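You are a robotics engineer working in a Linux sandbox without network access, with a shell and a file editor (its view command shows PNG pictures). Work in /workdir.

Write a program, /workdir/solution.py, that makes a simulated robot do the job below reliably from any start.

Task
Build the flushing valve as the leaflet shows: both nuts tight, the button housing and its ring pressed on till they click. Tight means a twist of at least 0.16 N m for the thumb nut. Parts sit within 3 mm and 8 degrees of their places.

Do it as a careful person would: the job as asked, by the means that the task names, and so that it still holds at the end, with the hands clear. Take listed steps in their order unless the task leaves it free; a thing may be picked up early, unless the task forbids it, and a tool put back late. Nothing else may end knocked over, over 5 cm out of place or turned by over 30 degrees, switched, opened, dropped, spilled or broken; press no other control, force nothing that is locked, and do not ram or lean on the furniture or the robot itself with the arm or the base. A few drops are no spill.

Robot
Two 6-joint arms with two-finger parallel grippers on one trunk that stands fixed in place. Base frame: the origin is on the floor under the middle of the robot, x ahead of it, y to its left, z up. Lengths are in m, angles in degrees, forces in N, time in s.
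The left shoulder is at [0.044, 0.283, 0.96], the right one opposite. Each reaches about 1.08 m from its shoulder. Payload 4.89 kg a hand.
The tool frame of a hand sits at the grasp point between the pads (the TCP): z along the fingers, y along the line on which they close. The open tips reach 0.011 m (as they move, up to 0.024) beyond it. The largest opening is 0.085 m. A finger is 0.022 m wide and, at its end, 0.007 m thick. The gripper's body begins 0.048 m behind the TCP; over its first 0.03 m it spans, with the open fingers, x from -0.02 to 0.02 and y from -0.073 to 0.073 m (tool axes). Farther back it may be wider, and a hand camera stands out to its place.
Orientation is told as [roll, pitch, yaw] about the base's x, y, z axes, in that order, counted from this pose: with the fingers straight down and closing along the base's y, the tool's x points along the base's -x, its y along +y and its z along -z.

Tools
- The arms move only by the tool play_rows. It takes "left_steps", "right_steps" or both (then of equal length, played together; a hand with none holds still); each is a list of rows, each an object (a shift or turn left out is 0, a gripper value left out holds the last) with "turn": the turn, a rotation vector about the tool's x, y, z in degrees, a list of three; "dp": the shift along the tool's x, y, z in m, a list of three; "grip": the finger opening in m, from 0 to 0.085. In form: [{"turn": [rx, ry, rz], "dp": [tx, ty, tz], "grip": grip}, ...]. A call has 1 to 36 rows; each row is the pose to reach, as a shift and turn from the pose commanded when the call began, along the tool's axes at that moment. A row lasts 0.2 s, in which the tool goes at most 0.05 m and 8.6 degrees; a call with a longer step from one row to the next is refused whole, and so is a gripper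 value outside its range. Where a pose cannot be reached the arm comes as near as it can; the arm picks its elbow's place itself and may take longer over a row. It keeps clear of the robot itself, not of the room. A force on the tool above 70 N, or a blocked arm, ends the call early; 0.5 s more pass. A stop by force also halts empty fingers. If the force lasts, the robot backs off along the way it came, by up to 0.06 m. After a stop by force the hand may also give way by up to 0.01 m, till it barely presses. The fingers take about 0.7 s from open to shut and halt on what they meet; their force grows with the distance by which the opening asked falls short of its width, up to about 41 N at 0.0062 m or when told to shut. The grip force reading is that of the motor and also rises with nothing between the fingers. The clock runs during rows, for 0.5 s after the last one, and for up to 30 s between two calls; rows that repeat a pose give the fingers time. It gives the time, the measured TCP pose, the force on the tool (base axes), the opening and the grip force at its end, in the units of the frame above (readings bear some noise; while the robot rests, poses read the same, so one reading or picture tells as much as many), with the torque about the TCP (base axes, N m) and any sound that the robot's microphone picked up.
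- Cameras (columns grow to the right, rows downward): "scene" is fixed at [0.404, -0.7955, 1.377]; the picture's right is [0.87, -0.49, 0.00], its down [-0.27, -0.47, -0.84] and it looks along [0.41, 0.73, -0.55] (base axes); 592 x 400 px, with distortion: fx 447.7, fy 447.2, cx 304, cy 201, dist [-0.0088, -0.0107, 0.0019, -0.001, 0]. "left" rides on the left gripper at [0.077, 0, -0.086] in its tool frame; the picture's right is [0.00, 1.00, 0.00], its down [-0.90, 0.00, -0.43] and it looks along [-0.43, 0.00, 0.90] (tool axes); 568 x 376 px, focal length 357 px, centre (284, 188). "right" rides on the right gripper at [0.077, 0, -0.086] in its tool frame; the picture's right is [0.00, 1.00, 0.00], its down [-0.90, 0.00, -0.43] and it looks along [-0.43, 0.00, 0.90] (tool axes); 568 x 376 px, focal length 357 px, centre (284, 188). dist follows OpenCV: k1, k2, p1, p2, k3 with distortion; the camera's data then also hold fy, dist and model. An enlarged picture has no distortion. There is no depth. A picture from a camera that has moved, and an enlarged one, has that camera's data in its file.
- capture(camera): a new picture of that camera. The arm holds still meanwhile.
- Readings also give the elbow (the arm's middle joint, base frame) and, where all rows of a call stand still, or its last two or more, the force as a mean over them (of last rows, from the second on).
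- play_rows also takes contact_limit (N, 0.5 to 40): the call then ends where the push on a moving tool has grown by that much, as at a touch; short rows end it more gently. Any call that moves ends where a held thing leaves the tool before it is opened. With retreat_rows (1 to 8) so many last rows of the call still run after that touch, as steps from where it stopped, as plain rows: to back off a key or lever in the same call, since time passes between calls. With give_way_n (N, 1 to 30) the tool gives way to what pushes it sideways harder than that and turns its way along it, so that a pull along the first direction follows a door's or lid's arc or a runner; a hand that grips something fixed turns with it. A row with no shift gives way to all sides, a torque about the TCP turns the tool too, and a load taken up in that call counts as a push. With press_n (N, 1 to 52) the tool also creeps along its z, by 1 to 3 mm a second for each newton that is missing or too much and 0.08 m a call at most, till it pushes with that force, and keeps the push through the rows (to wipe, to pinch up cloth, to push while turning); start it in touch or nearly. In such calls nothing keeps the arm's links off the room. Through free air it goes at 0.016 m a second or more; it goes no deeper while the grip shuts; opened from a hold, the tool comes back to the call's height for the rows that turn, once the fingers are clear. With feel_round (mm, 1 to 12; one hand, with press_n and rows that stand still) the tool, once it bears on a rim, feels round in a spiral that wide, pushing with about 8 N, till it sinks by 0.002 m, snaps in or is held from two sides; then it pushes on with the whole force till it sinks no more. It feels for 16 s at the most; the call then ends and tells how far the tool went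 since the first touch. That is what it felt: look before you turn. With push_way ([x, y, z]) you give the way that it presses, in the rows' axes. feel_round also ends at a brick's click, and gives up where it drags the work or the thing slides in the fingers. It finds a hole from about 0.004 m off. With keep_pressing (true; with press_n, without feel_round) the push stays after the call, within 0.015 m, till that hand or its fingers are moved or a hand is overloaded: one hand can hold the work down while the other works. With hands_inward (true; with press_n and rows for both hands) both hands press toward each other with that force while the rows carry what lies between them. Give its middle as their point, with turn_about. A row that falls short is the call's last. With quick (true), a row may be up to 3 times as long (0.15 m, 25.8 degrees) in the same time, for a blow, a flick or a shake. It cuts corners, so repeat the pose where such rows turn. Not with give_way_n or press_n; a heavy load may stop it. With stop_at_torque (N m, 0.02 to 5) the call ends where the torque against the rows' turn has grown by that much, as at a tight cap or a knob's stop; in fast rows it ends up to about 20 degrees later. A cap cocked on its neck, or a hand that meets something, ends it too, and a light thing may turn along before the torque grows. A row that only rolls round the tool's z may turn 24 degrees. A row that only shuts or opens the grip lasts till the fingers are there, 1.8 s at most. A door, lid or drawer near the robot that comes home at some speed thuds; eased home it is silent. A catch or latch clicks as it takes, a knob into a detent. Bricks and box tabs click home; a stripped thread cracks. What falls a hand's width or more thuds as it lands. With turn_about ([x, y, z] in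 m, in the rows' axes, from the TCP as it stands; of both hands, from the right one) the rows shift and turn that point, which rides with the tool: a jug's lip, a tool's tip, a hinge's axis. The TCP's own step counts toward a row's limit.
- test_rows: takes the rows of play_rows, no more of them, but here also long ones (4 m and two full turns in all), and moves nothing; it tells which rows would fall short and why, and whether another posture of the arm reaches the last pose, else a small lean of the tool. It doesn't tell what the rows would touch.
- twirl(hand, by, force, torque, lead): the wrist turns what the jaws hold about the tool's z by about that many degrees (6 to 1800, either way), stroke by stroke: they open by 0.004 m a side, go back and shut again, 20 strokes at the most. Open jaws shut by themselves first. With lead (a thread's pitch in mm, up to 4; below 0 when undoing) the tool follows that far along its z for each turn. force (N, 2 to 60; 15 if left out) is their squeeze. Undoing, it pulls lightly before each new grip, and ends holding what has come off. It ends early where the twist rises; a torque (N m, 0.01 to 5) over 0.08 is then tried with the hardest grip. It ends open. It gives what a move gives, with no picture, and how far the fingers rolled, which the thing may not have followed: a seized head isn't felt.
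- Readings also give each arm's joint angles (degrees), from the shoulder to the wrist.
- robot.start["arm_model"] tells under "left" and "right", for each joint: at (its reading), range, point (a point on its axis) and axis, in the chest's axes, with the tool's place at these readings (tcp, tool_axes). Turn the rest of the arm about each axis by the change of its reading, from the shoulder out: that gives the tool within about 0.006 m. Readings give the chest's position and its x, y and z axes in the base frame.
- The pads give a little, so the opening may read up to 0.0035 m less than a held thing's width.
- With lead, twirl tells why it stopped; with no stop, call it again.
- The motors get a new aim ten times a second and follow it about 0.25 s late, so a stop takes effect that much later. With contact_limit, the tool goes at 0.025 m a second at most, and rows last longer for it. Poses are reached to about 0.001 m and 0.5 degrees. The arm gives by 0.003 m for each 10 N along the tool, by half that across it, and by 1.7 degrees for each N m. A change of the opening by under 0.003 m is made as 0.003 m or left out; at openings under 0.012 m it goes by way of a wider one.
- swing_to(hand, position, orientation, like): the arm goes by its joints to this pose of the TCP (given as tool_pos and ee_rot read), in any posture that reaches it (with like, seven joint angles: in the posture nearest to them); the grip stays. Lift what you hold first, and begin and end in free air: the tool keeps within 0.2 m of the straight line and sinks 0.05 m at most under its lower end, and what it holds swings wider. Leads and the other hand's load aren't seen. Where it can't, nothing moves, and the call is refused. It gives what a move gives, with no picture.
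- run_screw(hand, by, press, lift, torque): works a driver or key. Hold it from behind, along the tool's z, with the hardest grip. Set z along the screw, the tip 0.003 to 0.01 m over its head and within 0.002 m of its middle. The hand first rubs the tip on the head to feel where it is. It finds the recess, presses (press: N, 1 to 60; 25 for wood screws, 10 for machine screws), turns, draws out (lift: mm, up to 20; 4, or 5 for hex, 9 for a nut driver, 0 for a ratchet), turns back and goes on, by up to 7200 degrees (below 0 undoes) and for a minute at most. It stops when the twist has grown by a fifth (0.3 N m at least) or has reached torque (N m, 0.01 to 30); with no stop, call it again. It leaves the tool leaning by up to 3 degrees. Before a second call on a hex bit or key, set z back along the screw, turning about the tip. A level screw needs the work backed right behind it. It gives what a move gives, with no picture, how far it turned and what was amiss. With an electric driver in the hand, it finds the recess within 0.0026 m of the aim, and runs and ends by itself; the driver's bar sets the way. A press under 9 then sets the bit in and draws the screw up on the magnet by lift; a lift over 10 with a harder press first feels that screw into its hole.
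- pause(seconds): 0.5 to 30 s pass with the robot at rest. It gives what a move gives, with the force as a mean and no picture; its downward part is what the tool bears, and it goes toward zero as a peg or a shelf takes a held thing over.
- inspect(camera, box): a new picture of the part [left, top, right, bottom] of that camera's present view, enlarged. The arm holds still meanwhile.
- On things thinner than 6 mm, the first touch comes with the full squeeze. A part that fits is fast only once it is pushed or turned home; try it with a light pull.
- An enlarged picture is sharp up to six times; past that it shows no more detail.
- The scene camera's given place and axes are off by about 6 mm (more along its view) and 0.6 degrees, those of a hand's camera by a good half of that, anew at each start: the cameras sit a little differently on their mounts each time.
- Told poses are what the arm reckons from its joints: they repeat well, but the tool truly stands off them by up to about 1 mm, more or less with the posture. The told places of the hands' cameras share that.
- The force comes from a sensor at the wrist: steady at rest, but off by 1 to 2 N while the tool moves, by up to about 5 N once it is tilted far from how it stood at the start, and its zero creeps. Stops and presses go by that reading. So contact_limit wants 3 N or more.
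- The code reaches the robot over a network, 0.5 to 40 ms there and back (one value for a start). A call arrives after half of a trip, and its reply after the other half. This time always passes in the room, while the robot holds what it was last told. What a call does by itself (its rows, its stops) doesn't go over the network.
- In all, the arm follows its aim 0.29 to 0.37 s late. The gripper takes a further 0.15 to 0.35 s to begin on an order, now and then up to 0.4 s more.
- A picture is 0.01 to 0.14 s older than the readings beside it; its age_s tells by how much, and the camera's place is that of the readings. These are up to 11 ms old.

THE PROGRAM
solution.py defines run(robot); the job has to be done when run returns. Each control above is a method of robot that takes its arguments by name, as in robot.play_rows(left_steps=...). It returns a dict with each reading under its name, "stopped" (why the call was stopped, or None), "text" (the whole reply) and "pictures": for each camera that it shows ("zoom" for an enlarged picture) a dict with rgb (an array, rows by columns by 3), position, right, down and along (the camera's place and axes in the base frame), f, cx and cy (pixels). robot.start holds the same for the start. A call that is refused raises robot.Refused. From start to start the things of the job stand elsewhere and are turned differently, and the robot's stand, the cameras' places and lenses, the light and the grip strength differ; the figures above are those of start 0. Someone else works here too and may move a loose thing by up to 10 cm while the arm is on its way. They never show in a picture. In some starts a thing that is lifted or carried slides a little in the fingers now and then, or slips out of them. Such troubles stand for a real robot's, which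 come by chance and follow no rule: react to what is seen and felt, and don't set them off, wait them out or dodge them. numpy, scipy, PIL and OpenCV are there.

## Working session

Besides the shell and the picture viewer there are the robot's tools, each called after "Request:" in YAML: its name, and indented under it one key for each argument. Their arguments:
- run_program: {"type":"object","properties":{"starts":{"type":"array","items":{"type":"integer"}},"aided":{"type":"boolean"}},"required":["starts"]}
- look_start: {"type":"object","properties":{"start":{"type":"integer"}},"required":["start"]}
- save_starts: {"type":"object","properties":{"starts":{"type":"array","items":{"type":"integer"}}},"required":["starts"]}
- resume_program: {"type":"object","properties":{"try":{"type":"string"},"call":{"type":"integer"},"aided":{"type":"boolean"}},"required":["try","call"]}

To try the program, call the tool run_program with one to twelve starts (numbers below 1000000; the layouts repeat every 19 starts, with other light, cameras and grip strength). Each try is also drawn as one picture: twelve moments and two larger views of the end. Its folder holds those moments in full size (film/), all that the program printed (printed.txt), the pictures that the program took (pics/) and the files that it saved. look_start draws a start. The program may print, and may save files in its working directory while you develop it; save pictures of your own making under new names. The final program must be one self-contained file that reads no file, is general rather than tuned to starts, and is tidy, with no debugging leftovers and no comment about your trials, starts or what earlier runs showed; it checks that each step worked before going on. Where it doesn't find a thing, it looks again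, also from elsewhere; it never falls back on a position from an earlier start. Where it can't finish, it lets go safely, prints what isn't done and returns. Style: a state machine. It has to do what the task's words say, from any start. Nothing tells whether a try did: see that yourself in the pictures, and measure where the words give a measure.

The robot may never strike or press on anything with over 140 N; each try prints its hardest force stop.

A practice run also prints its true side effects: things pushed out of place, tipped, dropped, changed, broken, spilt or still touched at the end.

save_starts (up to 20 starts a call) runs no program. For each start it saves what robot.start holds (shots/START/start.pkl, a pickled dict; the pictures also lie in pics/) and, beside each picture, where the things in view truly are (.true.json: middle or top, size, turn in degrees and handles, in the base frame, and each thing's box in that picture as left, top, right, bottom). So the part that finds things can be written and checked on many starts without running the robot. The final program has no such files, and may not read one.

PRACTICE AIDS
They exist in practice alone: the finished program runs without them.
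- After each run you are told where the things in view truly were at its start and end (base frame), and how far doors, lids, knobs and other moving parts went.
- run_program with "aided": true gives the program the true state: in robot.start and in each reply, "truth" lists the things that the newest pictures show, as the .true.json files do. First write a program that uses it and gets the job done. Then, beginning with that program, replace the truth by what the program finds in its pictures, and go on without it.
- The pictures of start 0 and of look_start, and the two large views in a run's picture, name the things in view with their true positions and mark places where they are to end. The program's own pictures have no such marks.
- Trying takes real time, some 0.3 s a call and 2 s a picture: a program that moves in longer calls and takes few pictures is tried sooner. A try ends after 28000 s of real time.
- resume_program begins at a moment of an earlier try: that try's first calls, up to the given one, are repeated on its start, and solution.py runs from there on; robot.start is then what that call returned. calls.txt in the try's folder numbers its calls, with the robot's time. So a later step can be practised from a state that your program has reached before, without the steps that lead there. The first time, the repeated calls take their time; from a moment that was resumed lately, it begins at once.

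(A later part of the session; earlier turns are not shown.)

```bash
cd /workdir && grep -n "on_plane" -A6 src/*.py | head -14; grep -rn "on_plane" dev/*.py | grep -v good_ | head -3; awk 'length>130{print FILENAME":"FNR": "length}' src/*.py; awk 'length>120{c++} END{print c" lines >120"}' solution.py; cat src/f_survey.py | sed -n 1,20p; sed -n 26,72p src/f_survey.py; sed -n 88,195p src/f_survey.py
```

```text
src/c_fit.py:19:    def on_plane(self, pixels, height):
src/c_fit.py-20-        """Where the rays through the pixels meet the level plane at this height."""
src/c_fit.py-21-        flat = (np.asarray(pixels, float) - self.centre) / self.f
src/c_fit.py-22-        rays = np.concatenate([flat, np.ones_like(flat[..., :1])], -1) @ self.camera[:3, :3].T
src/c_fit.py-23-        return self.eye + rays * (height - self.eye[2]) / np.minimum(rays[..., 2:], -1e-3)
src/c_fit.py-24-
src/c_fit.py-25-    def scale(self, points):
src/c_fit.py:120: 133
src/g_plan.py:340: 132
src/g_plan.py:355: 131
src/g_plan.py:383: 133
src/g_plan.py:445: 133
src/g_plan.py:449: 135
src/h_job.py:568: 133
40 lines >120

# ---------------------------------------------------------------- finding things on the table

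class Colour(IntEnum):
    UNSEEN, WOOD, PLAIN, RED, GREEN, BLUE, YELLOW = range(7)


COLOURS = {"base": Colour.PLAIN, "seal": Colour.RED, "pipe": Colour.PLAIN, "large float": Colour.BLUE,
           "small float": Colour.GREEN, "bridge": Colour.PLAIN, "nut": Colour.YELLOW, "housing": Colour.PLAIN,
           "small button": Colour.GREEN, "large button": Colour.BLUE, "ring": Colour.PLAIN}
# The turn after which a part looks the same again; the others are round.
PERIODS = {"base": 180, "bridge": 180, "small button": 360, "large button": 360}
MIDDLES = {kind: (points.min(0) + points.max(0)) / 2 for kind, points in SURFACES.items()}
# The tilts about its own y at which a part that has fallen may lie.
TIPPED = {"seal": (180,), "pipe": (93,), "large float": (90,), "small float": (90,), "bridge": (),
          "nut": (90, 180), "housing": (85, 180), "small button": (90, -90, 180), "large button": (90, -90, 180),
          "ring": (90, 180)}
FARTHEST_X = 1.16


class Part(Body):
    def __init__(self, kind, where, shape=None):
        super().__init__(shape or SHAPES[kind], where)
        self.kind = kind

    @property
    def place(self):
        return self.pose[:3, 3]

    @property
    def middle(self):
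        return apply(self.pose, MIDDLES[self.kind])

    @property
    def top(self):
        return self.outline[:, 2].max()

    @property
    def foot(self):
        return self.outline[:, 2].min()

    @property
    def surface(self):
        return apply(self.pose, SURFACES[self.kind])

    @property
    def lies(self):
        return 30 < tilt(self.pose) < 150

    def is_same_as(self, other):
        return self.kind == other.kind and norm(self.middle - other.middle) < 0.022

    def turns(self, step, within=180):
        """The turns about the vertical, in steps of so many degrees, that make it look different."""
        within = min(within, 180 if self.lies else PERIODS.get(self.kind, 0) / 2)
        return step * np.arange(-(within // step), within // step + 1)

    def find(self, shot, window, turns, others):
        """The best fit within the window (m) and these turns of where the part is thought to be."""
        guesses = [turned_about(self.pose, self.middle, turn(EZ, angle)) for angle in turns]
        standing = (5, 5, 3, 0.4, 0.4, 5 if self.kind in PERIODS else 0.1)
        spread = standing if tilt(self.pose) < 0.1 else ANY_WAY
        fit = match(shot, self.shape, guesses, window, spread, others)
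        if 0.3 < fit.support < 0.8:
            fit = max(fit, match(shot, self.shape, [fit.pose], 0.004, spread, others), key=Match.merit)
        return fit


def distance_from(area, points):
    return min(-cv2.pointPolygonTest(area, (float(x), float(y)), True) for x, y in footprint(points)[:, 0])


def evenly(points, count):
    return points[np.linspace(0, len(points) - 1, min(count, len(points))).astype(int)]


class View:
    """A wide picture of the table with its pixels sorted by colour, as against the colour of the wood."""

    def __init__(self, shot, known):
        self.shot = shot
        red, green, blue = cv2.split(cv2.GaussianBlur(shot.rgb.astype(np.float32), (0, 0), 1.0) + 8)
        redness, yellowness = np.log(red / green), np.log(green / blue)
        woody = (redness > 0.03) & (yellowness > 0.2) & (green > 60)
        woody |= not woody.any()
        redness, yellowness, light = (a - np.median(a[woody]) for a in (redness, yellowness, np.log(green)))
        self.colours = np.select(
            [redness > 0.45, (redness < -0.55) & (yellowness < -0.5), redness < np.where(yellowness > 0.3, -0.2, -0.55),
             yellowness > 0.3, (yellowness < -0.15) | (light < -1)],
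            [Colour.RED, Colour.BLUE, Colour.GREEN, Colour.YELLOW, Colour.PLAIN], Colour.WOOD).astype(np.uint8)
        for body in shot.blockers:
            self.blot_out(body, Colour)
        for part in known:
            self.blot_out(part)

    def blot_out(self, body, colours=None):
        """Marks what the body covers as unseen; what has another colour than a part may be a thing lying on it."""
        covered = np.zeros_like(self.colours)
        for solid in body.shape.solids:
            pixels = self.shot.project(apply(body.pose, solid.outline))
            hull = cv2.convexHull(np.rint(np.clip(pixels, -9999, 9999)).astype(np.int32))
            cv2.polylines(cv2.fillConvexPoly(covered, hull, 1), [hull], True, 1, 7)
        colours = colours or (Colour.WOOD, Colour.PLAIN, COLOURS[body.kind])
        self.colours[(covered > 0) & np.isin(self.colours, list(colours))] = Colour.UNSEEN

    def at(self, image, points):
        """The image's values where the points show, and 0 for those outside the picture."""
        pixels = np.rint(self.shot.project(points)).astype(int)
        inside = self.shot.shows(pixels)
        return image[pixels[..., 1] * inside, pixels[..., 0] * inside] * inside

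    def shows_colour_of(self, part):
        """Whether the part's own colour shows at its place, and no other bright colour outweighs it."""
        shares = np.bincount(self.at(self.colours, part.surface), minlength=len(Colour)) / len(part.surface)
        return shares[COLOURS[part.kind]] >= max(0.1, *shares[Colour.RED:])

    def patches(self):
        """Masks of the patches that are not wood, a little widened and with their holes filled."""
        labels, count = ndimage.label(ndimage.binary_dilation(self.colours > Colour.WOOD, np.ones((5, 5))))
        return [ndimage.binary_fill_holes(labels == label) for label in range(1, count + 1) if (labels == label).sum() > 150]

    def likeness(self, patch, points, places):
        """How well a thing with these surface points suits the patch at each place: all on it, with wood all round."""
        rim = footprint(points)[:, 0]
        rim = evenly(np.vstack([np.linspace(a, b, 1 + int(norm(b - a) / MM)) for a, b in zip(rim, np.roll(rim, 1, 0))]), 24)
        outward = unit(rim - rim.mean(0))
        far_side = (places - self.shot.eye)[:, :2] @ outward.T > 0
        rim = places[:, None] + np.pad(rim + 0.011 * outward, ((0, 0), (0, 1)))
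        rim[..., 2] += far_side * min(points[:, 2].max(), 0.035)
        on = np.where(patch, 1, 0.7 * (self.colours == Colour.UNSEEN))
        round_it = np.where(patch, 0, np.where(self.colours == Colour.WOOD, 1, 0.8))
        return self.at(on, places[:, None] + evenly(points, 60)).mean(1) ** 2 * self.at(round_it, rim).mean(1)

    def suspects(self, patch, kinds, fallen, spots):
        """The parts that the patch may show, each at the spot that suits it best; the fallen kinds may be tipped."""
        pixels, spots = np.bincount(self.colours[patch], minlength=len(Colour)), spots[self.at(patch, spots)]
        kinds = [kind for kind in kinds if pixels[COLOURS[kind]] > (0.25 * patch.sum() if COLOURS[kind] == Colour.PLAIN else 30)]
        for kind in kinds if len(spots) else ():
            for angle in (0, *TIPPED[kind]) if kind in fallen else (0,):
                part, trials = Part(kind, pose(axes=turn(EY, angle))), []
                for yaw in part.turns(15):
                    where = resting(kind, np.zeros(3), turn(EZ, yaw) @ turn(EY, angle))
                    marks = self.likeness(patch, apply(where, SURFACES[kind]), spots)
                    trials.append((marks.max(), shifted(where, spots[marks.argmax()])))
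                mark, part.pose = max(trials, key=lambda trial: trial[0])
                if mark > 0.55:
                    yield part


class Table:
    """A map of where the views show bare wood, and of the large things, like the leaflet, that stand on it."""
    CELL = 0.005
    GRID = np.stack(np.meshgrid(np.arange(0.45, 1.30, CELL), np.arange(-0.85, 0.85, CELL), TABLE_Z, indexing="ij"), -1)[:, :, 0]

    def __init__(self, views, parts):
        for view, part in product(views, parts):
            view.blot_out(part)
        seen = np.array([view.at(view.colours, self.GRID) for view in views])
        wood = ndimage.binary_opening((seen == Colour.WOOD).sum(0) > (seen > Colour.WOOD).sum(0), iterations=2)
        top = np.zeros(wood.shape, np.uint8)
        cv2.fillConvexPoly(top, cv2.convexHull(np.argwhere(wood)[:, ::-1].astype(np.int32)), 1)
        other = ndimage.binary_opening((seen > Colour.WOOD).any(0) & ~wood & (top > 0), iterations=2)
        self.room = ndimage.distance_transform_edt((top > 0) & ~other) * self.CELL
        large = ndimage.binary_opening(other, np.ones((13, 13)))
        self.open_top = (top > 0) & ~large
        sides = self.GRID[large & ~ndimage.binary_erosion(large)][::2]
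        self.obstacles = np.vstack([sides + z * EZ for z in np.arange(0.01, 0.3, 0.02)])

    def spots(self, near, within, margin):
        """Spots with this much of the table round them, the nearest first."""
        spots = self.GRID[::3, ::3][self.room[::3, ::3] > margin]
        distances = norm((spots - near)[:, :2])
        return list(spots[np.argsort(distances)][:(distances < within).sum()])
```

```bash
cd /workdir && sed -n 1,40p src/c_fit.py && awk 'length>130{print FILENAME":"FNR": "$0}' src/*.py && sed -n 1,40p src/a_base.py && cat dev/build.sh
```

```text
# ---------------------------------------------------------------- matching models to pictures

class Shot:
    """A picture, the pose of its camera (axes: right, down, along) and the bodies that may hide things in it."""

    def __init__(self, picture, camera, blockers=()):
        self.rgb, self.f = picture["rgb"], picture["f"]
        self.centre = np.array([picture["cx"], picture["cy"]]) - 0.5
        self.size = np.array(self.rgb.shape[1::-1])
        self.camera, self.eye, self.blockers = camera, camera[:3, 3], list(blockers)
        self.tone = cv2.GaussianBlur(np.sqrt(self.rgb.astype(np.float32) * 255), (0, 0), 1.0)
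        self._slopes = {}

    def project(self, points):
        own = (points - self.eye) @ self.camera[:3, :3]
        return self.f * own[..., :2] / np.maximum(own[..., 2:], 1e-3) + self.centre

    def on_plane(self, pixels, height):
        """Where the rays through the pixels meet the level plane at this height."""
        flat = (np.asarray(pixels, float) - self.centre) / self.f
        rays = np.concatenate([flat, np.ones_like(flat[..., :1])], -1) @ self.camera[:3, :3].T
        return self.eye + rays * (height - self.eye[2]) / np.minimum(rays[..., 2:], -1e-3)

    def scale(self, points):
        """Pixels per metre at the points."""
        return self.f / np.maximum((points - self.eye) @ self.camera[:3, 2], 1e-3)

    def shows(self, pixels, border=0):
        return np.all((pixels >= border) & (pixels <= self.size - 1 - border), axis=-1)

    def visible_edges(self, body, others=()):
        """The body's unhidden edge points, with their pixels and their normals in the picture."""
        points, tangents = body.shape.edges_from(apply(inverse(body.pose), self.eye))
        points, tangents = apply(body.pose, points), tangents @ body.pose[:3, :3].T
        keep = self.shows(self.project(points), 4)
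        for blocker in [body, *others, *self.blockers]:
            if keep.any():
                keep[keep] = ~blocker.hides(points[keep], self.eye)
        points, tangents = points[keep], tangents[keep]
src/c_fit.py:120:     worst_direction = np.linalg.eigvals(np.linalg.solve(normals.T @ normals + np.eye(2), normals.T * confirmed @ normals)).real.min()
src/g_plan.py:340:         near = [other for other in self.loose if other is not part and distance_from(footprint(part.outline), other.outline) < 0.08]
src/g_plan.py:355:                 room = min(arm.clearance(turned_about(seated, seat[:3, 3], turn(EZ, angle)), (hold.grip.width + 8) * MM, obstacles)
src/g_plan.py:383:             spots = [spot for spot in spots if norm((spot - away_from.middle)[:2]) > 0.18 and away_from not in self.in_the_way(spot)]
src/g_plan.py:445:                 but_post = own[(norm((own - apply(self.base.pose, x * MM * EX))[:, :2]) > 8 * MM) | (own[:, 2] > start[2, 3] + 0.02)]
src/g_plan.py:449:                               for tool in [*arm.column(before, 0.2), start, *arm.line(start, end), *arm.column(backed_off(end), 0.2)]])
src/h_job.py:568:         tips_on_part = pose(np.append(self.seat[:2, 3], height + finger_tip(gap * MM)), tool_axes(yaw_and_lean(arm.tool[:3, :3])[0]))
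"""Builds the flushing valve of the leaflet with two arms.

A state machine surveys the table, calibrates the hand cameras, draws the base
within reach and then fits the parts one by one. Every part is found and
measured by matching a model of its edges to the hand cameras' pictures: on
the table, in the fingers, and again in its place on the valve.
"""
import time
from collections import Counter
from contextlib import suppress
from dataclasses import dataclass, field
from enum import Enum, IntEnum, auto
from itertools import chain, islice, product, takewhile

import cv2
import numpy as np
from scipy import ndimage
from scipy.optimize import least_squares
from scipy.spatial.transform import Rotation

MM = 1e-3
TABLE_Z = 0.74
EX, EY, EZ = np.eye(3)


# ---------------------------------------------------------------- poses (4 x 4 matrices)

def pose(position=(0, 0, 0), axes=None):
    matrix = np.eye(4)
    matrix[:3, 3] = position
    if axes is not None:
        matrix[:3, :3] = axes
    return matrix


def turn(axis, degrees):
    return Rotation.from_rotvec(np.asarray(axis, float) * degrees, degrees=True).as_matrix()


def turn_vector(axes):
#!/bin/bash
# usage: dev/build.sh [extra files...]  -> solution.py
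cd /workdir; cat src/*.py "$@" > solution.py; python3 -c "compile(open('solution.py').read(),'s','exec')"
```

```bash
cd /workdir && cat src/h_job.py
```

```text
# ---------------------------------------------------------------- the state machine

class State(Enum):
    PLAN = auto()
    SURVEY = auto()
    CALIBRATE = auto()
    DRAW_BASE = auto()
    PICK = auto()
    TAKE_OFF = auto()
    SET_DOWN = auto()
    AIM = auto()
    INSERT = auto()
    TIGHTEN = auto()
    PRESS = auto()
    CHECK = auto()
    RECOVER = auto()
    FINISH = auto()


class Job:
    # The effort that one step of the leaflet may take: a plan counts 1, a setback 3.
    PATIENCE, MOST_JAMS = 90, 3
    GOOD_SUPPORT, CERTAIN, CERTAIN_FALLEN = 0.5, 0.6, 0.66
    SURVEY_HEIGHT = 1.10
    # Where the left hand looks from (x, y, yaw), in two rounds; the right hand mirrors it.
    SURVEY_ROUNDS = (((0.62, 0.45, 0), (0.80, 0.45, 0), (0.80, 0.14, 0), (0.62, 0.14, 0)),
                     ((0.55, 0.60, 0), (0.85, 0.55, -40), (0.84, 0.30, -50), (0.72, 0.02, 0), (0.55, 0.28, 0)))
    # The hand's roll, the camera's distance and the hand's lean for the views of the base.
    CALIBRATION_VIEWS = ((0, 0.25, 0), (0, 0.30, -15), (-70, 0.33, 0), (-140, 0.25, 0), (-70, 0.27, 25),
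                         (0, 0.33, 0), (70, 0.27, 25), (140, 0.32, 0), (70, 0.25, 0))
    NUT_TORQUE, NUT_PITCH, NUT_TIPS = 0.22, 1.25, 11 * MM

    def __init__(self, robot):
        self.link = Link(robot)
        self.arms = [Arm(self.link, side) for side in ("left", "right")]
        self.bench = Bench(self.arms)
        self.efforts, self.jams, self.searches = Counter(), 0, 0
        self.surveyed, self.fallen, self.base_spot = False, set(), None
        self.hold, self.holding, self.nut_is_tight = None, False, False
        self.set_down_at, self.seat_on_base, self.bridge_is_upside_down = None, None, False

    @property
    def step(self):
        return STEPS[len(self.bench.fitted)]

    @property
    def seat(self):
        return self.bench.base.pose @ self.seat_on_base

    @property
    def fastening(self):
        """The state that is yet to fasten the step's part, if any."""
        if self.step.kind == "nut" and not self.nut_is_tight:
            return State.TIGHTEN
        return State.PRESS if self.step.press and not self.link.clicked else None

    def spend(self, effort):
        """Counts effort against the present step; gives what is left of the patience with it."""
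        self.efforts[len(self.bench.fitted)] += effort
        return self.PATIENCE - self.efforts[len(self.bench.fitted)]

    def run(self, state=State.PLAN):
        while state:
            try:
                state = getattr(self, state.name.lower())()
            except Setback as setback:
                print(f"{state.name.lower()}: {setback}")
                hopeless = self.spend(3) < -9
                state = None if state is State.FINISH else State.FINISH if hopeless else State.RECOVER

    # ---- moving

    def carried(self, arm):
        """What the arm has in its fingers, as a list."""
        if not (self.holding and self.hold.arm is arm):
            return []
        self.hold.part.pose = arm.tool @ self.hold.in_hand
        return [self.hold.part]

    def clear_height(self, arm, tool, gap):
        """The least height, from the tool's own upward, at which the hand and its load pass over all that is near."""
        carried = self.carried(arm)
        load, berth = (apply(self.hold.in_hand, carried[0].shape.outline), 0.02) if carried else (np.zeros((1, 3)), 0.2)
        hanging = np.vstack([load, box_corners(np.vstack([finger_boxes(gap), PALM_BOXES]))])
        parts, obstacles = self.bench.surfaces(but=carried), self.bench.obstacles(but=carried)
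        rise = 0
        while True:
            there = arm.drawn_in(shifted(tool, rise * EZ))
            outline = apply(there, load)[:, :2]
            near = norm(parts[:, :2] - outline.mean(0)) < norm(outline - outline.mean(0)).max() + berth
            short = parts[near, 2].max(initial=arm.table_z + 0.025) + 0.016 - apply(there, hanging)[:, 2].min()
            if short < 0.5 * MM and (rise > 0.25 or arm.clearance(there, gap, obstacles) > 0.008):
                return there[2, 3]
            rise += short if short >= 0.5 * MM else 0.02

    def travel(self, arm, goal, gap=None):
        """Rises, crosses over all that stands near the way, comes down to the goal and comes to rest.
        A load is kept as low as may be, so that it can't fall far."""
        for other in self.arms:
            if other is not arm and goal is not arm.rest and norm((other.tool - other.rest)[:3, 3]) > 0.02:
                self.travel(other, other.rest)
        start, shift = arm.tool, 0.03 if self.carried(arm) else arm.ROW_SHIFT
        if self.carried(arm):
            low = min(start[2, 3], goal[2, 3])
            way = arm.line(*(shifted(end, (low - end[2, 3]) * EZ) for end in (start, goal)), shift)
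        else:
            way = arm.line(start, goal, 0.08, 14.5)
        way = [start, *way[:-1], goal]
        heights = ndimage.maximum_filter1d([self.clear_height(arm, tool, min(arm.gap, gap or OPEN)) for tool in way], 3)
        heights = np.minimum(np.maximum.accumulate(heights), np.maximum.accumulate(heights[::-1])[::-1])
        up, down = arm.column(start, heights[0] - start[2, 3])[1:], arm.column(goal, heights[-1] - goal[2, 3])[::-1]
        across = [arm.drawn_in(shifted(tool, (height - tool[2, 3]) * EZ)) for tool, height in zip(way, heights)][1:-1]
        if gap is not None and heights[0] > start[2, 3] + 0.005:
            arm.go(*up)
            up = []
        arm.go(*up, *across, *down, shift=shift, gap=gap)
        arm.pause()

    def grips(self):
        """Whether the fingers press on something as wide as the part."""
        arm = self.hold.arm
        return arm.squeezes and -5.5 - self.hold.grip.gives < arm.gap / MM - self.hold.grip.width < 1.5

    def check_grip(self):
        if not self.grips():
            self.holding = False
            raise Setback(f"the {self.hold.part.kind} is not in the fingers")

    def let_go(self, spare, height):
        """Opens by this much (mm) and rises till the finger tips are over this height."""
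        arm, gap = self.hold.arm, (self.hold.grip.width + spare) * MM
        self.carried(arm)
        arm.grip(gap)
        self.holding = False
        arm.go(*arm.column(arm.tool, max(0.003, height - lowest_finger(arm.tool, gap)))[1:], shift=0.02)

    def over_seat(self):
        """How far the held part is over its seat."""
        return self.carried(self.hold.arm)[0].place[2] - self.seat[2, 3]

    # ---- looking

    def locate(self, arm, part, window, turns=(0,), made_of=(), any_way_up=False):
        """Fits a part in an enlarged picture, within the window (m) round where it is thought to be."""
        carried = self.carried(arm)
        shot, others = arm.zoom(part.outline, window, carried), self.bench.parts(but=[part, *made_of, *carried])
        fit = part.find(shot, window, turns, others)
        if any_way_up and fit.support >= self.GOOD_SUPPORT:
            fit = climb(shot, part.shape, fit, others, enough=0.93)
        if fit.support < self.GOOD_SUPPORT:
            raise Setback(f"the {part.kind} is not where it was")
        return fit

    def locate_valve(self, arm, window, within=6):
        parts = self.bench.valve
        valve = Part("base", parts[0].pose, Assembly(parts, [part for part in parts if part.kind in ("base", "bridge")]))
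        self.bench.move_valve(self.locate(arm, valve, window, valve.turns(2, within), parts).standing_at(arm.table_z))

    def search_valve(self, found):
        """Finds the valve again and adds it to what is found, and so the step's part if that lies on it.
        A button that keeps the next part from going in may have been knocked; it is then to be fitted again."""
        bench, place = self.bench, self.bench.base.place
        arm = min(self.arms, key=lambda arm: (arm.calibrated_from, arm.distance_to(place)))
        yaw = heading(place - arm.shoulder) + (0, 50, -50)[self.searches % 3]
        self.travel(arm, arm.drawn_in(pose(place + 0.24 * EZ, tool_axes(yaw))), OPEN)
        self.locate_valve(arm, 0.03, within=30)
        if self.jams == self.MOST_JAMS and is_button(bench.valve[-1].kind) and not self.last_part_sits(arm):
            self.fallen.add(bench.fitted.pop().kind)
        self.jams = 0
        found += [part for part in bench.valve if part not in found]
        on_top = [part for part in found if part not in bench.valve and part.foot > bench.base.place[2] + (self.step.z - 10) * MM]
        if self.step.kind in self.fallen & set(bench.missing(found)) and not on_top:
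            found += self.search_seat(arm, found)

    def last_part_sits(self, arm):
        part, step = self.bench.fitted[-1], STEPS[len(self.bench.fitted) - 1]
        with suppress(Setback):
            return self.bench.sits(Part(part.kind, self.locate(arm, part, 0.003).pose), step)
        return False

    def search_seat(self, arm, known):
        """The step's part, as a list, if it hangs over its seat or, if it is a button, lies in the housing."""
        step, kind = self.step, self.step.kind
        shape, seat = SHAPES[kind], self.bench.base.pose @ step.seat
        attitudes = [[shifted(seat, z * MM * EZ) for z in np.arange(0, step.entry - step.z + 2, 3)]]
        attitudes += [[resting(kind, seat[:3, 3] + z * MM * EZ, turn(EZ, yaw) @ turn(EY, angle))
                       for yaw, z in product(range(0, 360, 10), (0, 6, 12))] for angle in (0, *TIPPED[kind]) if is_button(kind)]
        shot = arm.zoom(np.vstack([apply(guess, shape.outline) for guess in chain(*attitudes)]), 0.012)
        view = View(arm.capture(), ())
        fits = [climb(shot, shape, match(shot, shape, guesses, 0.012, ANY_WAY, known, tries=10), known) for guesses in attitudes]
        parts = [Part(kind, fit.pose) for fit in sorted(fits, key=Match.merit) if fit.certainty > self.CERTAIN_FALLEN]
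        return [part for part in parts if view.shows_colour_of(part)][-1:]

    def search_view(self, arm, view, found, fallen):
        """Adds the missing parts that the view shows to what is found."""
        tried = set()
        while patches := [patch for patch in view.patches() if patch.tobytes() not in tried]:
            for patch in patches:
                tried.add(patch.tobytes())
                suspects = list(view.suspects(patch, self.bench.missing(found), fallen, self.bench.where_to_search()))
                part = suspects and self.identify(arm, suspects, found, fallen)
                if part and view.shows_colour_of(part) and not any(part.is_same_as(other) for other in found):
                    for new in self.bench.set_base(part) if part.kind == "base" else [part]:
                        found.append(new)
                        view.blot_out(new)

    def identify(self, arm, suspects, known, fallen):
        """The suspect, if any, that an enlarged picture confirms by its edges."""
        shot = arm.zoom(np.vstack([part.outline for part in suspects]), 0.02)
        fits = {part: part.find(shot, 0.02, part.turns(5), known) for part in suspects}
        for part in sorted(suspects, key=lambda part: -fits[part].certainty)[:4]:
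            if part.kind in fallen:
                fits[part] = climb(shot, part.shape, fits[part], known)
        part = max(suspects, key=lambda part: fits[part].certainty + 0.05 * (abs(wrapped(tilt(fits[part].pose), 180)) < 2.5))
        if fits[part].certainty < (self.CERTAIN if tilt(fits[part].pose) < 2.5 else self.CERTAIN_FALLEN):
            return None
        if part.kind in fallen:
            part.take_pose(fits[part], arm.table_z)
        else:
            part.pose = fits[part].standing_at(arm.table_z)
        return part

    def measure_in_hand(self):
        """Finds how the part sits in the fingers; it may have slid down or swung between the pads."""
        hold, arm = self.hold, self.hold.arm
        part, tool = self.carried(arm)[0], arm.tool
        shot = arm.zoom(np.vstack([part.outline, part.outline - 0.015 * EZ]), 0.006)
        seen = tool @ shifted(hold.in_hand, hold.misjudged)
        pinched_at = apply(tool, EZ * (finger_tip(arm.gap) - 0.005))

        def best_fit(shape, guesses, tries):
            spread = (2, 0.7, 3, 0.7, 5, 3 if part.kind in PERIODS else 0.1)
            return match(shot, shape, guesses, 0.008, spread, frame=tool[:3, :3], tries=tries)

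        shapes = [part.shape.squashed(hold.in_hand[1, :3], min(1, (arm.gap / MM + more) / hold.grip.width))
                  for more in (-0.6, 0, 0.6, 1.2, 1.8)] if hold.grip.gives else [part.shape]
        fit, shape = max(((best_fit(shape, [seen], 1), shape) for shape in shapes), key=lambda pair: pair[0].merit())
        if fit.support < 0.85:
            angles = np.arange(-25, 25, np.degrees(2.5 * MM / norm(part.outline - pinched_at).max()))
            moved = best_fit(shape, [shifted(turned_about(seen, pinched_at, turn(tool[:3, 1], angle)), -slide * EZ)
                                     for angle in angles for slide in np.arange(0, max(MM, hold.depth(part.pose)), 0.004)], 16)
            fit = moved if moved.merit() > fit.merit() + 0.1 else fit
        if fit.support < self.GOOD_SUPPORT + 0.15:
            raise Setback(f"the {part.kind} is not seen in the fingers")
        # A part does not rise in the fingers: what looks like that is an error of distance.
        rise = max(0, (apply(fit.pose @ inverse(seen), pinched_at) - pinched_at)[2])
        hold.in_hand = shifted(inverse(tool) @ shifted(fit.pose, rise * fit.sight / max(0.5, -fit.sight[2])), -hold.misjudged)

    # ---- the states

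    def plan(self):
        """Chooses what to do next: survey, clear the way for the base, draw it near, shift a part, or fit one."""
        bench = self.bench
        if len(bench.fitted) == len(STEPS) or self.spend(1) < 0:
            return State.FINISH
        if not self.surveyed:
            return State.SURVEY
        if self.base_spot is None:
            self.base_spot = bench.base.place if bench.fitted and bench.builders(bench.base.place) else bench.base_spot()
        base_is_there = norm((self.base_spot - bench.base.place)[:2]) < 0.015 and bench.builders(bench.base.place)
        if base_is_there:
            self.base_spot = bench.base.place
        self.set_down_at, self.jams = None, 0
        if not base_is_there:
            return self.plan_for_base()
        return self.plan_to_turn_bridge() if self.bridge_is_upside_down else self.plan_for_next_part()

    def plan_for_base(self):
        bench = self.bench
        if blocking := bench.in_the_way(self.base_spot):
            return self.plan_to_shift(blocking)
        self.hold = bench.base_hold(self.base_spot)
        return self.with_true_camera(State.DRAW_BASE) if self.hold else self.plan_to_shift(bench.neighbours(bench.base))

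    def plan_for_next_part(self):
        """Far and awkward parts are brought near first, while the valve is still low."""
        bench, spot, step = self.bench, self.base_spot, self.step
        parts = [part for part in bench.loose if part.kind == step.kind]
< truncated lines 281-341 >
...ss(Setback):
                    self.search_valve(found)
            for arm, (x, y, yaw) in product(self.arms, stations):
                station = pose(elsewhere + (x, arm.sign * y, self.SURVEY_HEIGHT), tool_axes(arm.sign * yaw))
                self.travel(arm, arm.drawn_in(station), OPEN)
                views.append(View(arm.capture(), found))
                self.search_view(arm, views[-1], found, fallen)
            self.searches += 1
            if not bench.missing(found):
                bench.loose = [part for part in found if part not in bench.valve]
                bench.table, self.base_spot, self.surveyed = Table(views, found), None, True
                return State.PLAN
        self.spend(6)
        raise Setback(f"not found on the table: {', '.join(bench.missing(found))}")

    def calibrate(self):
        """Finds how the hand's camera sits on its mount, from views of the base from all round."""
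        arm, bench, views = self.hold.arm, self.bench, []
        middle, ahead = apply(bench.base.pose, 0.07 * EZ), heading(bench.base.place - arm.shoulder)
        distance_to_base, obstacles = arm.distance_to(bench.base.place), bench.obstacles()
        for roll, distance, lean in self.CALIBRATION_VIEWS:
            axes = tool_axes(ahead + roll) @ turn(EY, lean) @ arm.mount[:3, :3]
            tool = pose(middle - distance * axes[:, 2], axes) @ inverse(arm.mount)
            tools = [turned_about(tool, middle, turn(direction(ahead - 90), tip)) for tip in range(0, 51, 10)]
            tools = [shifted(tool, max(0, bench.valve_top + 0.035 - tool[2, 3]) * EZ) for tool in tools]
            for tool in [tool for tool in tools if arm.reaches(tool, 0.004) and arm.clearance(tool, OPEN, obstacles) > 0.015][:1]:
                self.travel(arm, tool, OPEN)
                fit = self.locate(arm, bench.base, 0.015, (0, 2, -2))
                views.append((arm.tool, inverse(arm.tool @ arm.mount) @ fit.pose))
                bench.move_valve(level(fit.pose))
        while len(views) >= 4:
            mount, found, misses = solve_mount(views, arm.mount, level(bench.base.pose, arm.table_z))
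            if misses.max() < 0.7 * MM:
                arm.mount, arm.table_z = mount, found[2, 3]
                bench.move_valve(level(found))
                break
            if len(views) <= 5:
                raise Setback("the views of the base don't agree")
            del views[misses.argmax()]
        arm.calibrated_from = distance_to_base
        return State.PLAN

    def draw_base(self):
        """Takes the base by a post and slides it to its spot."""
        bench, hold, arm = self.bench, self.hold, self.hold.arm
        self.travel(arm, shifted(backed_off(hold.tool_for(bench.base.pose)), 0.03 * EZ), OPEN)
        self.locate_valve(arm, 0.02)
        grasp = hold.tool_for(bench.base.pose)
        arm.go(backed_off(grasp), gap=hold.grip.opening)
        arm.go(grasp, contact_limit=4)
        arm.grip(0)
        gripped, start = self.grips(), arm.tool
        slid = gripped and arm.move(shifted(start, bench.post_shift(hold, self.base_spot)), contact_limit=25)
        bench.move_valve(bench.drawn(hold, (arm.tool - start)[:3, 3] * [1, 1, 0]))
        arm.grip(hold.grip.opening)
        arm.go(backed_off(arm.tool), shift=0.02)
        arm.go(shifted(arm.tool, 0.03 * EZ), gap=OPEN)
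        arm.pause()
        if not slid:
            raise Setback("the base did not come along")
        self.locate_valve(arm, 0.03, within=50)
        self.surveyed = not self.fallen
        return State.PLAN

    def pick(self):
        """Looks at the part from close by, comes down round it, looks again and takes it."""
        hold, step = self.hold, self.step
        arm, part = hold.arm, hold.part

        def round_part():
            return hold.tool_for(part.pose @ hold.grip.change)

        def over_part(height):
            return shifted(round_part(), (hold.depth(part.pose @ hold.grip.change) + height) * EZ)

        self.travel(arm, arm.drawn_in(over_part(0.035)), hold.grip.opening)
        axis = part.pose[:3, 2]
        part.take_pose(self.locate(arm, part, 0.02, part.turns(4, 8), any_way_up=part.kind in self.fallen), arm.table_z)
        if angle_between(axis, part.pose[:3, 2]) > 25:
            return State.PLAN
        arm.go(over_part(0.006))
        arm.go(round_part(), contact_limit=5)
        fit = self.locate(arm, part, 0.005)
        part.take_pose(fit, arm.table_z)
        arm.settle_at(round_part())
        hold.in_hand = inverse(arm.tool) @ part.pose @ hold.grip.change
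        hold.misjudged = (fit.pose[:3, 3] - part.place) @ arm.tool[:3, :3] * (not part.lies)
        in_place = part.kind == step.kind and self.bench.sits(part, step, step.near)
        arm.grip(0)
        self.holding = True
        self.check_grip()
        if in_place and self.bridge_is_upside_down:
            return State.TAKE_OFF
        if in_place and (step.kind == "nut" or step.press):
            self.seat_on_base, self.nut_is_tight = step.seat, False
            return self.fastening or State.CHECK
        self.holding = arm.move(arm.drawn_in(shifted(arm.tool, 0.015 * EZ)), shift=0.005, contact_limit=8)
        if not self.holding:
            raise Setback(f"the {part.kind} did not come up")
        self.check_grip()
        return State.AIM if self.set_down_at is None else State.SET_DOWN

    def take_off(self):
        """Lifts the held part off the valve; a nut is undone first."""
        hold, arm = self.hold, self.hold.arm
        for _ in range(5 if hold.part.kind == "nut" else 0):
            reply = self.link.call("twirl", hand=arm.side, by=-1800, force=15, torque=0.6, lead=-self.NUT_PITCH)
            if reply["stopped"]:
                break
        self.check_grip()
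        rise = self.bench.valve_top + 0.005 - self.carried(arm)[0].foot
        self.holding = arm.move(shifted(arm.tool, rise * EZ), shift=0.004, contact_limit=8)
        if not self.holding:
            raise Setback(f"the {hold.part.kind} did not come off")
        return State.SET_DOWN

    def set_down(self):
        """Puts the held part on a free place of the table."""
        hold, part, arm = self.hold, self.hold.part, self.hold.arm
        place = shifted(self.set_down_at, (arm.table_z - TABLE_Z) * EZ)
        self.travel(arm, arm.drawn_in(shifted(hold.tool_for(place), 0.04 * EZ)))
        for _ in range(2):
            self.check_grip()
            with suppress(Setback):
                self.measure_in_hand()
            if self.carried(arm)[0].foot > arm.table_z + 0.005:
                there = hold.tool_for(place)
                arm.move(shifted(there, 0.012 * EZ), shifted(there, -0.003 * EZ), shift=0.003, contact_limit=4)
            if self.carried(arm)[0].foot < arm.table_z + 0.005:
                break
        else:
            raise Setback(f"the {part.kind} met something over the table")
        self.let_go(hold.grip.spare, part.top + 0.03)
        arm.pause()
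        if tilt(place) > 1:
            self.surveyed = False
            self.bridge_is_upside_down &= part.kind != "bridge"
        else:
            part.pose = level(part.pose, arm.table_z)
            part.pose = self.locate(arm, part, 0.01, part.turns(4, 8)).standing_at(arm.table_z)
        return State.PLAN

    def aim(self):
        """Measures the part in the fingers and its seat from one and the same pose beside the seat."""
        hold, bench, step, arm = self.hold, self.bench, self.step, self.hold.arm
        for _ in range(3):
            way = bench.way_in(hold, step)
            if way is None:
                raise Setback(f"the {step.kind} can't be fitted as it is held")
            self.seat_on_base = inverse(bench.base.pose) @ way[0]
            self.travel(arm, way[1])
            self.check_grip()
            self.measure_in_hand()
            self.locate_valve(arm, 0.012)
            if tilt(self.carried(arm)[0].pose) < 2:
                break
        guide = bench.guide(step)
        if guide is not bench.base:
            shot = arm.zoom(guide.outline[guide.outline[:, 2] > guide.outline[:, 2].max() - 0.02], 0.006, self.carried(arm))
            fit = match(shot, guide.shape, [guide.pose], 0.002, (1, 1, 1, 0.05, 0.05, 0.1),
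                        [part for part in bench.fitted if part is not guide])
            if fit.support < self.GOOD_SUPPORT:
                raise Setback(f"the {step.guide} is not seen clearly")
            off = (fit.standing_at(guide.pose[2, 3]) - bench.nominal(step))[:3, 3] * [1, 1, 0]
            self.seat_on_base = shifted(self.seat_on_base, off @ bench.base.pose[:3, :3])
        return State.INSERT

    def insert(self):
        """Brings the part over its seat and lowers it; if it bears on a rim, the hand feels round for the way in."""
        arm, grip, step = self.hold.arm, self.hold.grip, self.step
        seated = self.hold.tool_for(self.seat)
        aside, in_line_at = step.aside or (0, step.entry)

        def at(height, x=0.0):
            return shifted(seated, self.bench.base.pose[:3, :3] @ [x, 0, height - step.z] * MM)

        arm.go(at(step.z + (arm.tool - seated)[2, 3] / MM, aside), shift=0.015)
        if arm.move(at(step.entry + 3, aside), contact_limit=5):
            arm.settle_at(at(step.entry + 3, aside))
            way = [at(in_line_at, aside), at(in_line_at)] if step.aside else []
            arm.move(*way, at(step.entry - 4 if grip.gives else step.z + (step.drop or -2)), shift=0.003, contact_limit=5)
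        self.check_grip()
        far_enough = (step.entry - step.z - 1 if grip.gives else step.near) * MM
        if not grip.gives and far_enough <= self.over_seat() < (in_line_at - step.z + 2) * MM:
            arm.push(8, feel_round=2)
            self.check_grip()
        if self.over_seat() >= far_enough:
            # Off its neighbour first, or it would drag that up with it.
            arm.move(at(step.z + self.over_seat() / MM + 2, aside), shift=0.002)
            self.jams += 1
            if self.jams == self.MOST_JAMS:
                raise Setback(f"the {step.kind} does not go in")
            print(f"insert: the {step.kind} caught on its way in")
            return State.AIM
        if grip.gives:
            # Squeezed, a soft part binds on its guide; eased, it slides down between the fingers.
            arm.grip((grip.width + 0.5) * MM)
            arm.pause(1.5)
            arm.move(at(step.z + 2), shift=0.004, contact_limit=8)
        return self.fastening or State.CHECK

    def tighten(self):
        """Runs the nut down its stud till the wrist feels the torque, taking it low down before each run."""
        arm, grip = self.hold.arm, self.hold.grip
        height = self.seat[2, 3] + self.NUT_TIPS + finger_tip(grip.width * MM)
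        self.holding = False
        for _ in range(6):
            if arm.gap < (grip.width + 6) * MM:
                arm.grip((grip.width + 10) * MM)
            arm.move(shifted(arm.tool, (height - arm.tool[2, 3]) * EZ), contact_limit=5)
            reply = self.link.call("twirl", hand=arm.side, by=1800, force=15, torque=self.NUT_TORQUE, lead=self.NUT_PITCH)
            self.nut_is_tight = "torque" in (reply["stopped"] or "")
            if self.nut_is_tight:
                return State.CHECK
            if reply["stopped"] and "shut on nothing" not in reply["stopped"]:
                break
        raise Setback("the nut does not get tight")

    def press(self):
        """Pushes the part on in the fingers and, if that isn't enough, with the finger tips, till it clicks."""
        arm, (gap, height) = self.hold.arm, self.step.press
        arm.push(20)
        if self.link.clicked:
            return State.CHECK
        height = arm.table_z + height * MM
        self.let_go(8, height + 0.024)
        arm.grip(gap * MM)
        tips_on_part = pose(np.append(self.seat[:2, 3], height + finger_tip(gap * MM)), tool_axes(yaw_and_lean(arm.tool[:3, :3])[0]))
        arm.settle_at(shifted(tips_on_part, (arm.tool - tips_on_part)[2, 3] * EZ))
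        arm.move(tips_on_part, shift=0.004, contact_limit=5)
        for force in (50, 52):
            if not self.link.clicked:
                arm.push(force)
        if gap:
            arm.grip((gap + 8) * MM)
        arm.go(shifted(tips_on_part, 0.03 * EZ), shift=0.01)
        if not self.link.clicked:
            # The bridge's faces look alike, but only one of them holds the housing.
            self.bridge_is_upside_down = self.step.kind == "housing" and "bridge" in self.fallen
            raise Setback(f"the {self.step.kind} did not click")
        return State.CHECK

    def check(self):
        """Lets go, and looks whether the part sits in its place."""
        arm, part = self.hold.arm, self.hold.part
        self.let_go(8, max(self.bench.valve_top, Part(part.kind, self.seat).top) + 0.025)
        part.pose = level(self.seat)
        arm.go(shifted(arm.tool, 0.005 * EZ), gap=OPEN)
        arm.pause()
        self.locate_valve(arm, 0.02, within=20)
        part.pose = level(self.seat)
        part.pose = self.locate(arm, part, 0.003).pose
        if not self.is_fitted(part):
            raise Setback(f"the {part.kind} is not in its place")
        return self.count_as_fitted(part)

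    def recover(self):
        """Gets the hand clear and sets down what it still holds, so that all can be surveyed anew."""
        self.surveyed = False
        if not (hold := self.hold):
            return State.PLAN
        arm, part = hold.arm, hold.part
        self.fallen |= {part.kind} & set(TIPPED)
        self.holding = self.holding and self.grips()
        if self.carried(arm):
            axes = np.eye(3) if self.set_down_at is None else self.set_down_at[:3, :3]
            self.set_down_at = self.bench.free_place(hold, axes, self.base_spot)
            if self.set_down_at is None:
                raise Setback(f"there is no free place for the {part.kind}")
            return State.SET_DOWN
        self.bench.loose = [other for other in self.bench.loose if other is not part]
        if arm.tool[2, 3] < self.SURVEY_HEIGHT - 0.06:
            arm.grip(max(arm.gap, hold.grip.opening) if arm.gap > 5 * MM else 0.012)
            arm.go(*arm.column(arm.tool, self.SURVEY_HEIGHT - 0.05 - arm.tool[2, 3])[1:], shift=0.02)
        self.hold = None
        return State.PLAN

    def finish(self):
        """Tells what isn't done, puts down what is still held, and draws both hands back."""
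        if undone := [step.kind for step in STEPS[len(self.bench.fitted):]]:
            print("Not done:", ", ".join(undone))
        for arm in self.arms:
            for part in self.carried(arm):
                arm.move(shifted(arm.tool, (arm.table_z - part.foot) * EZ), shift=0.005, contact_limit=4)
                self.let_go(self.hold.grip.spare, self.bench.valve_top + 0.03)
        for arm in self.arms:
            self.travel(arm, arm.rest)
        return None


def run(robot):
    Job(robot).run()
```

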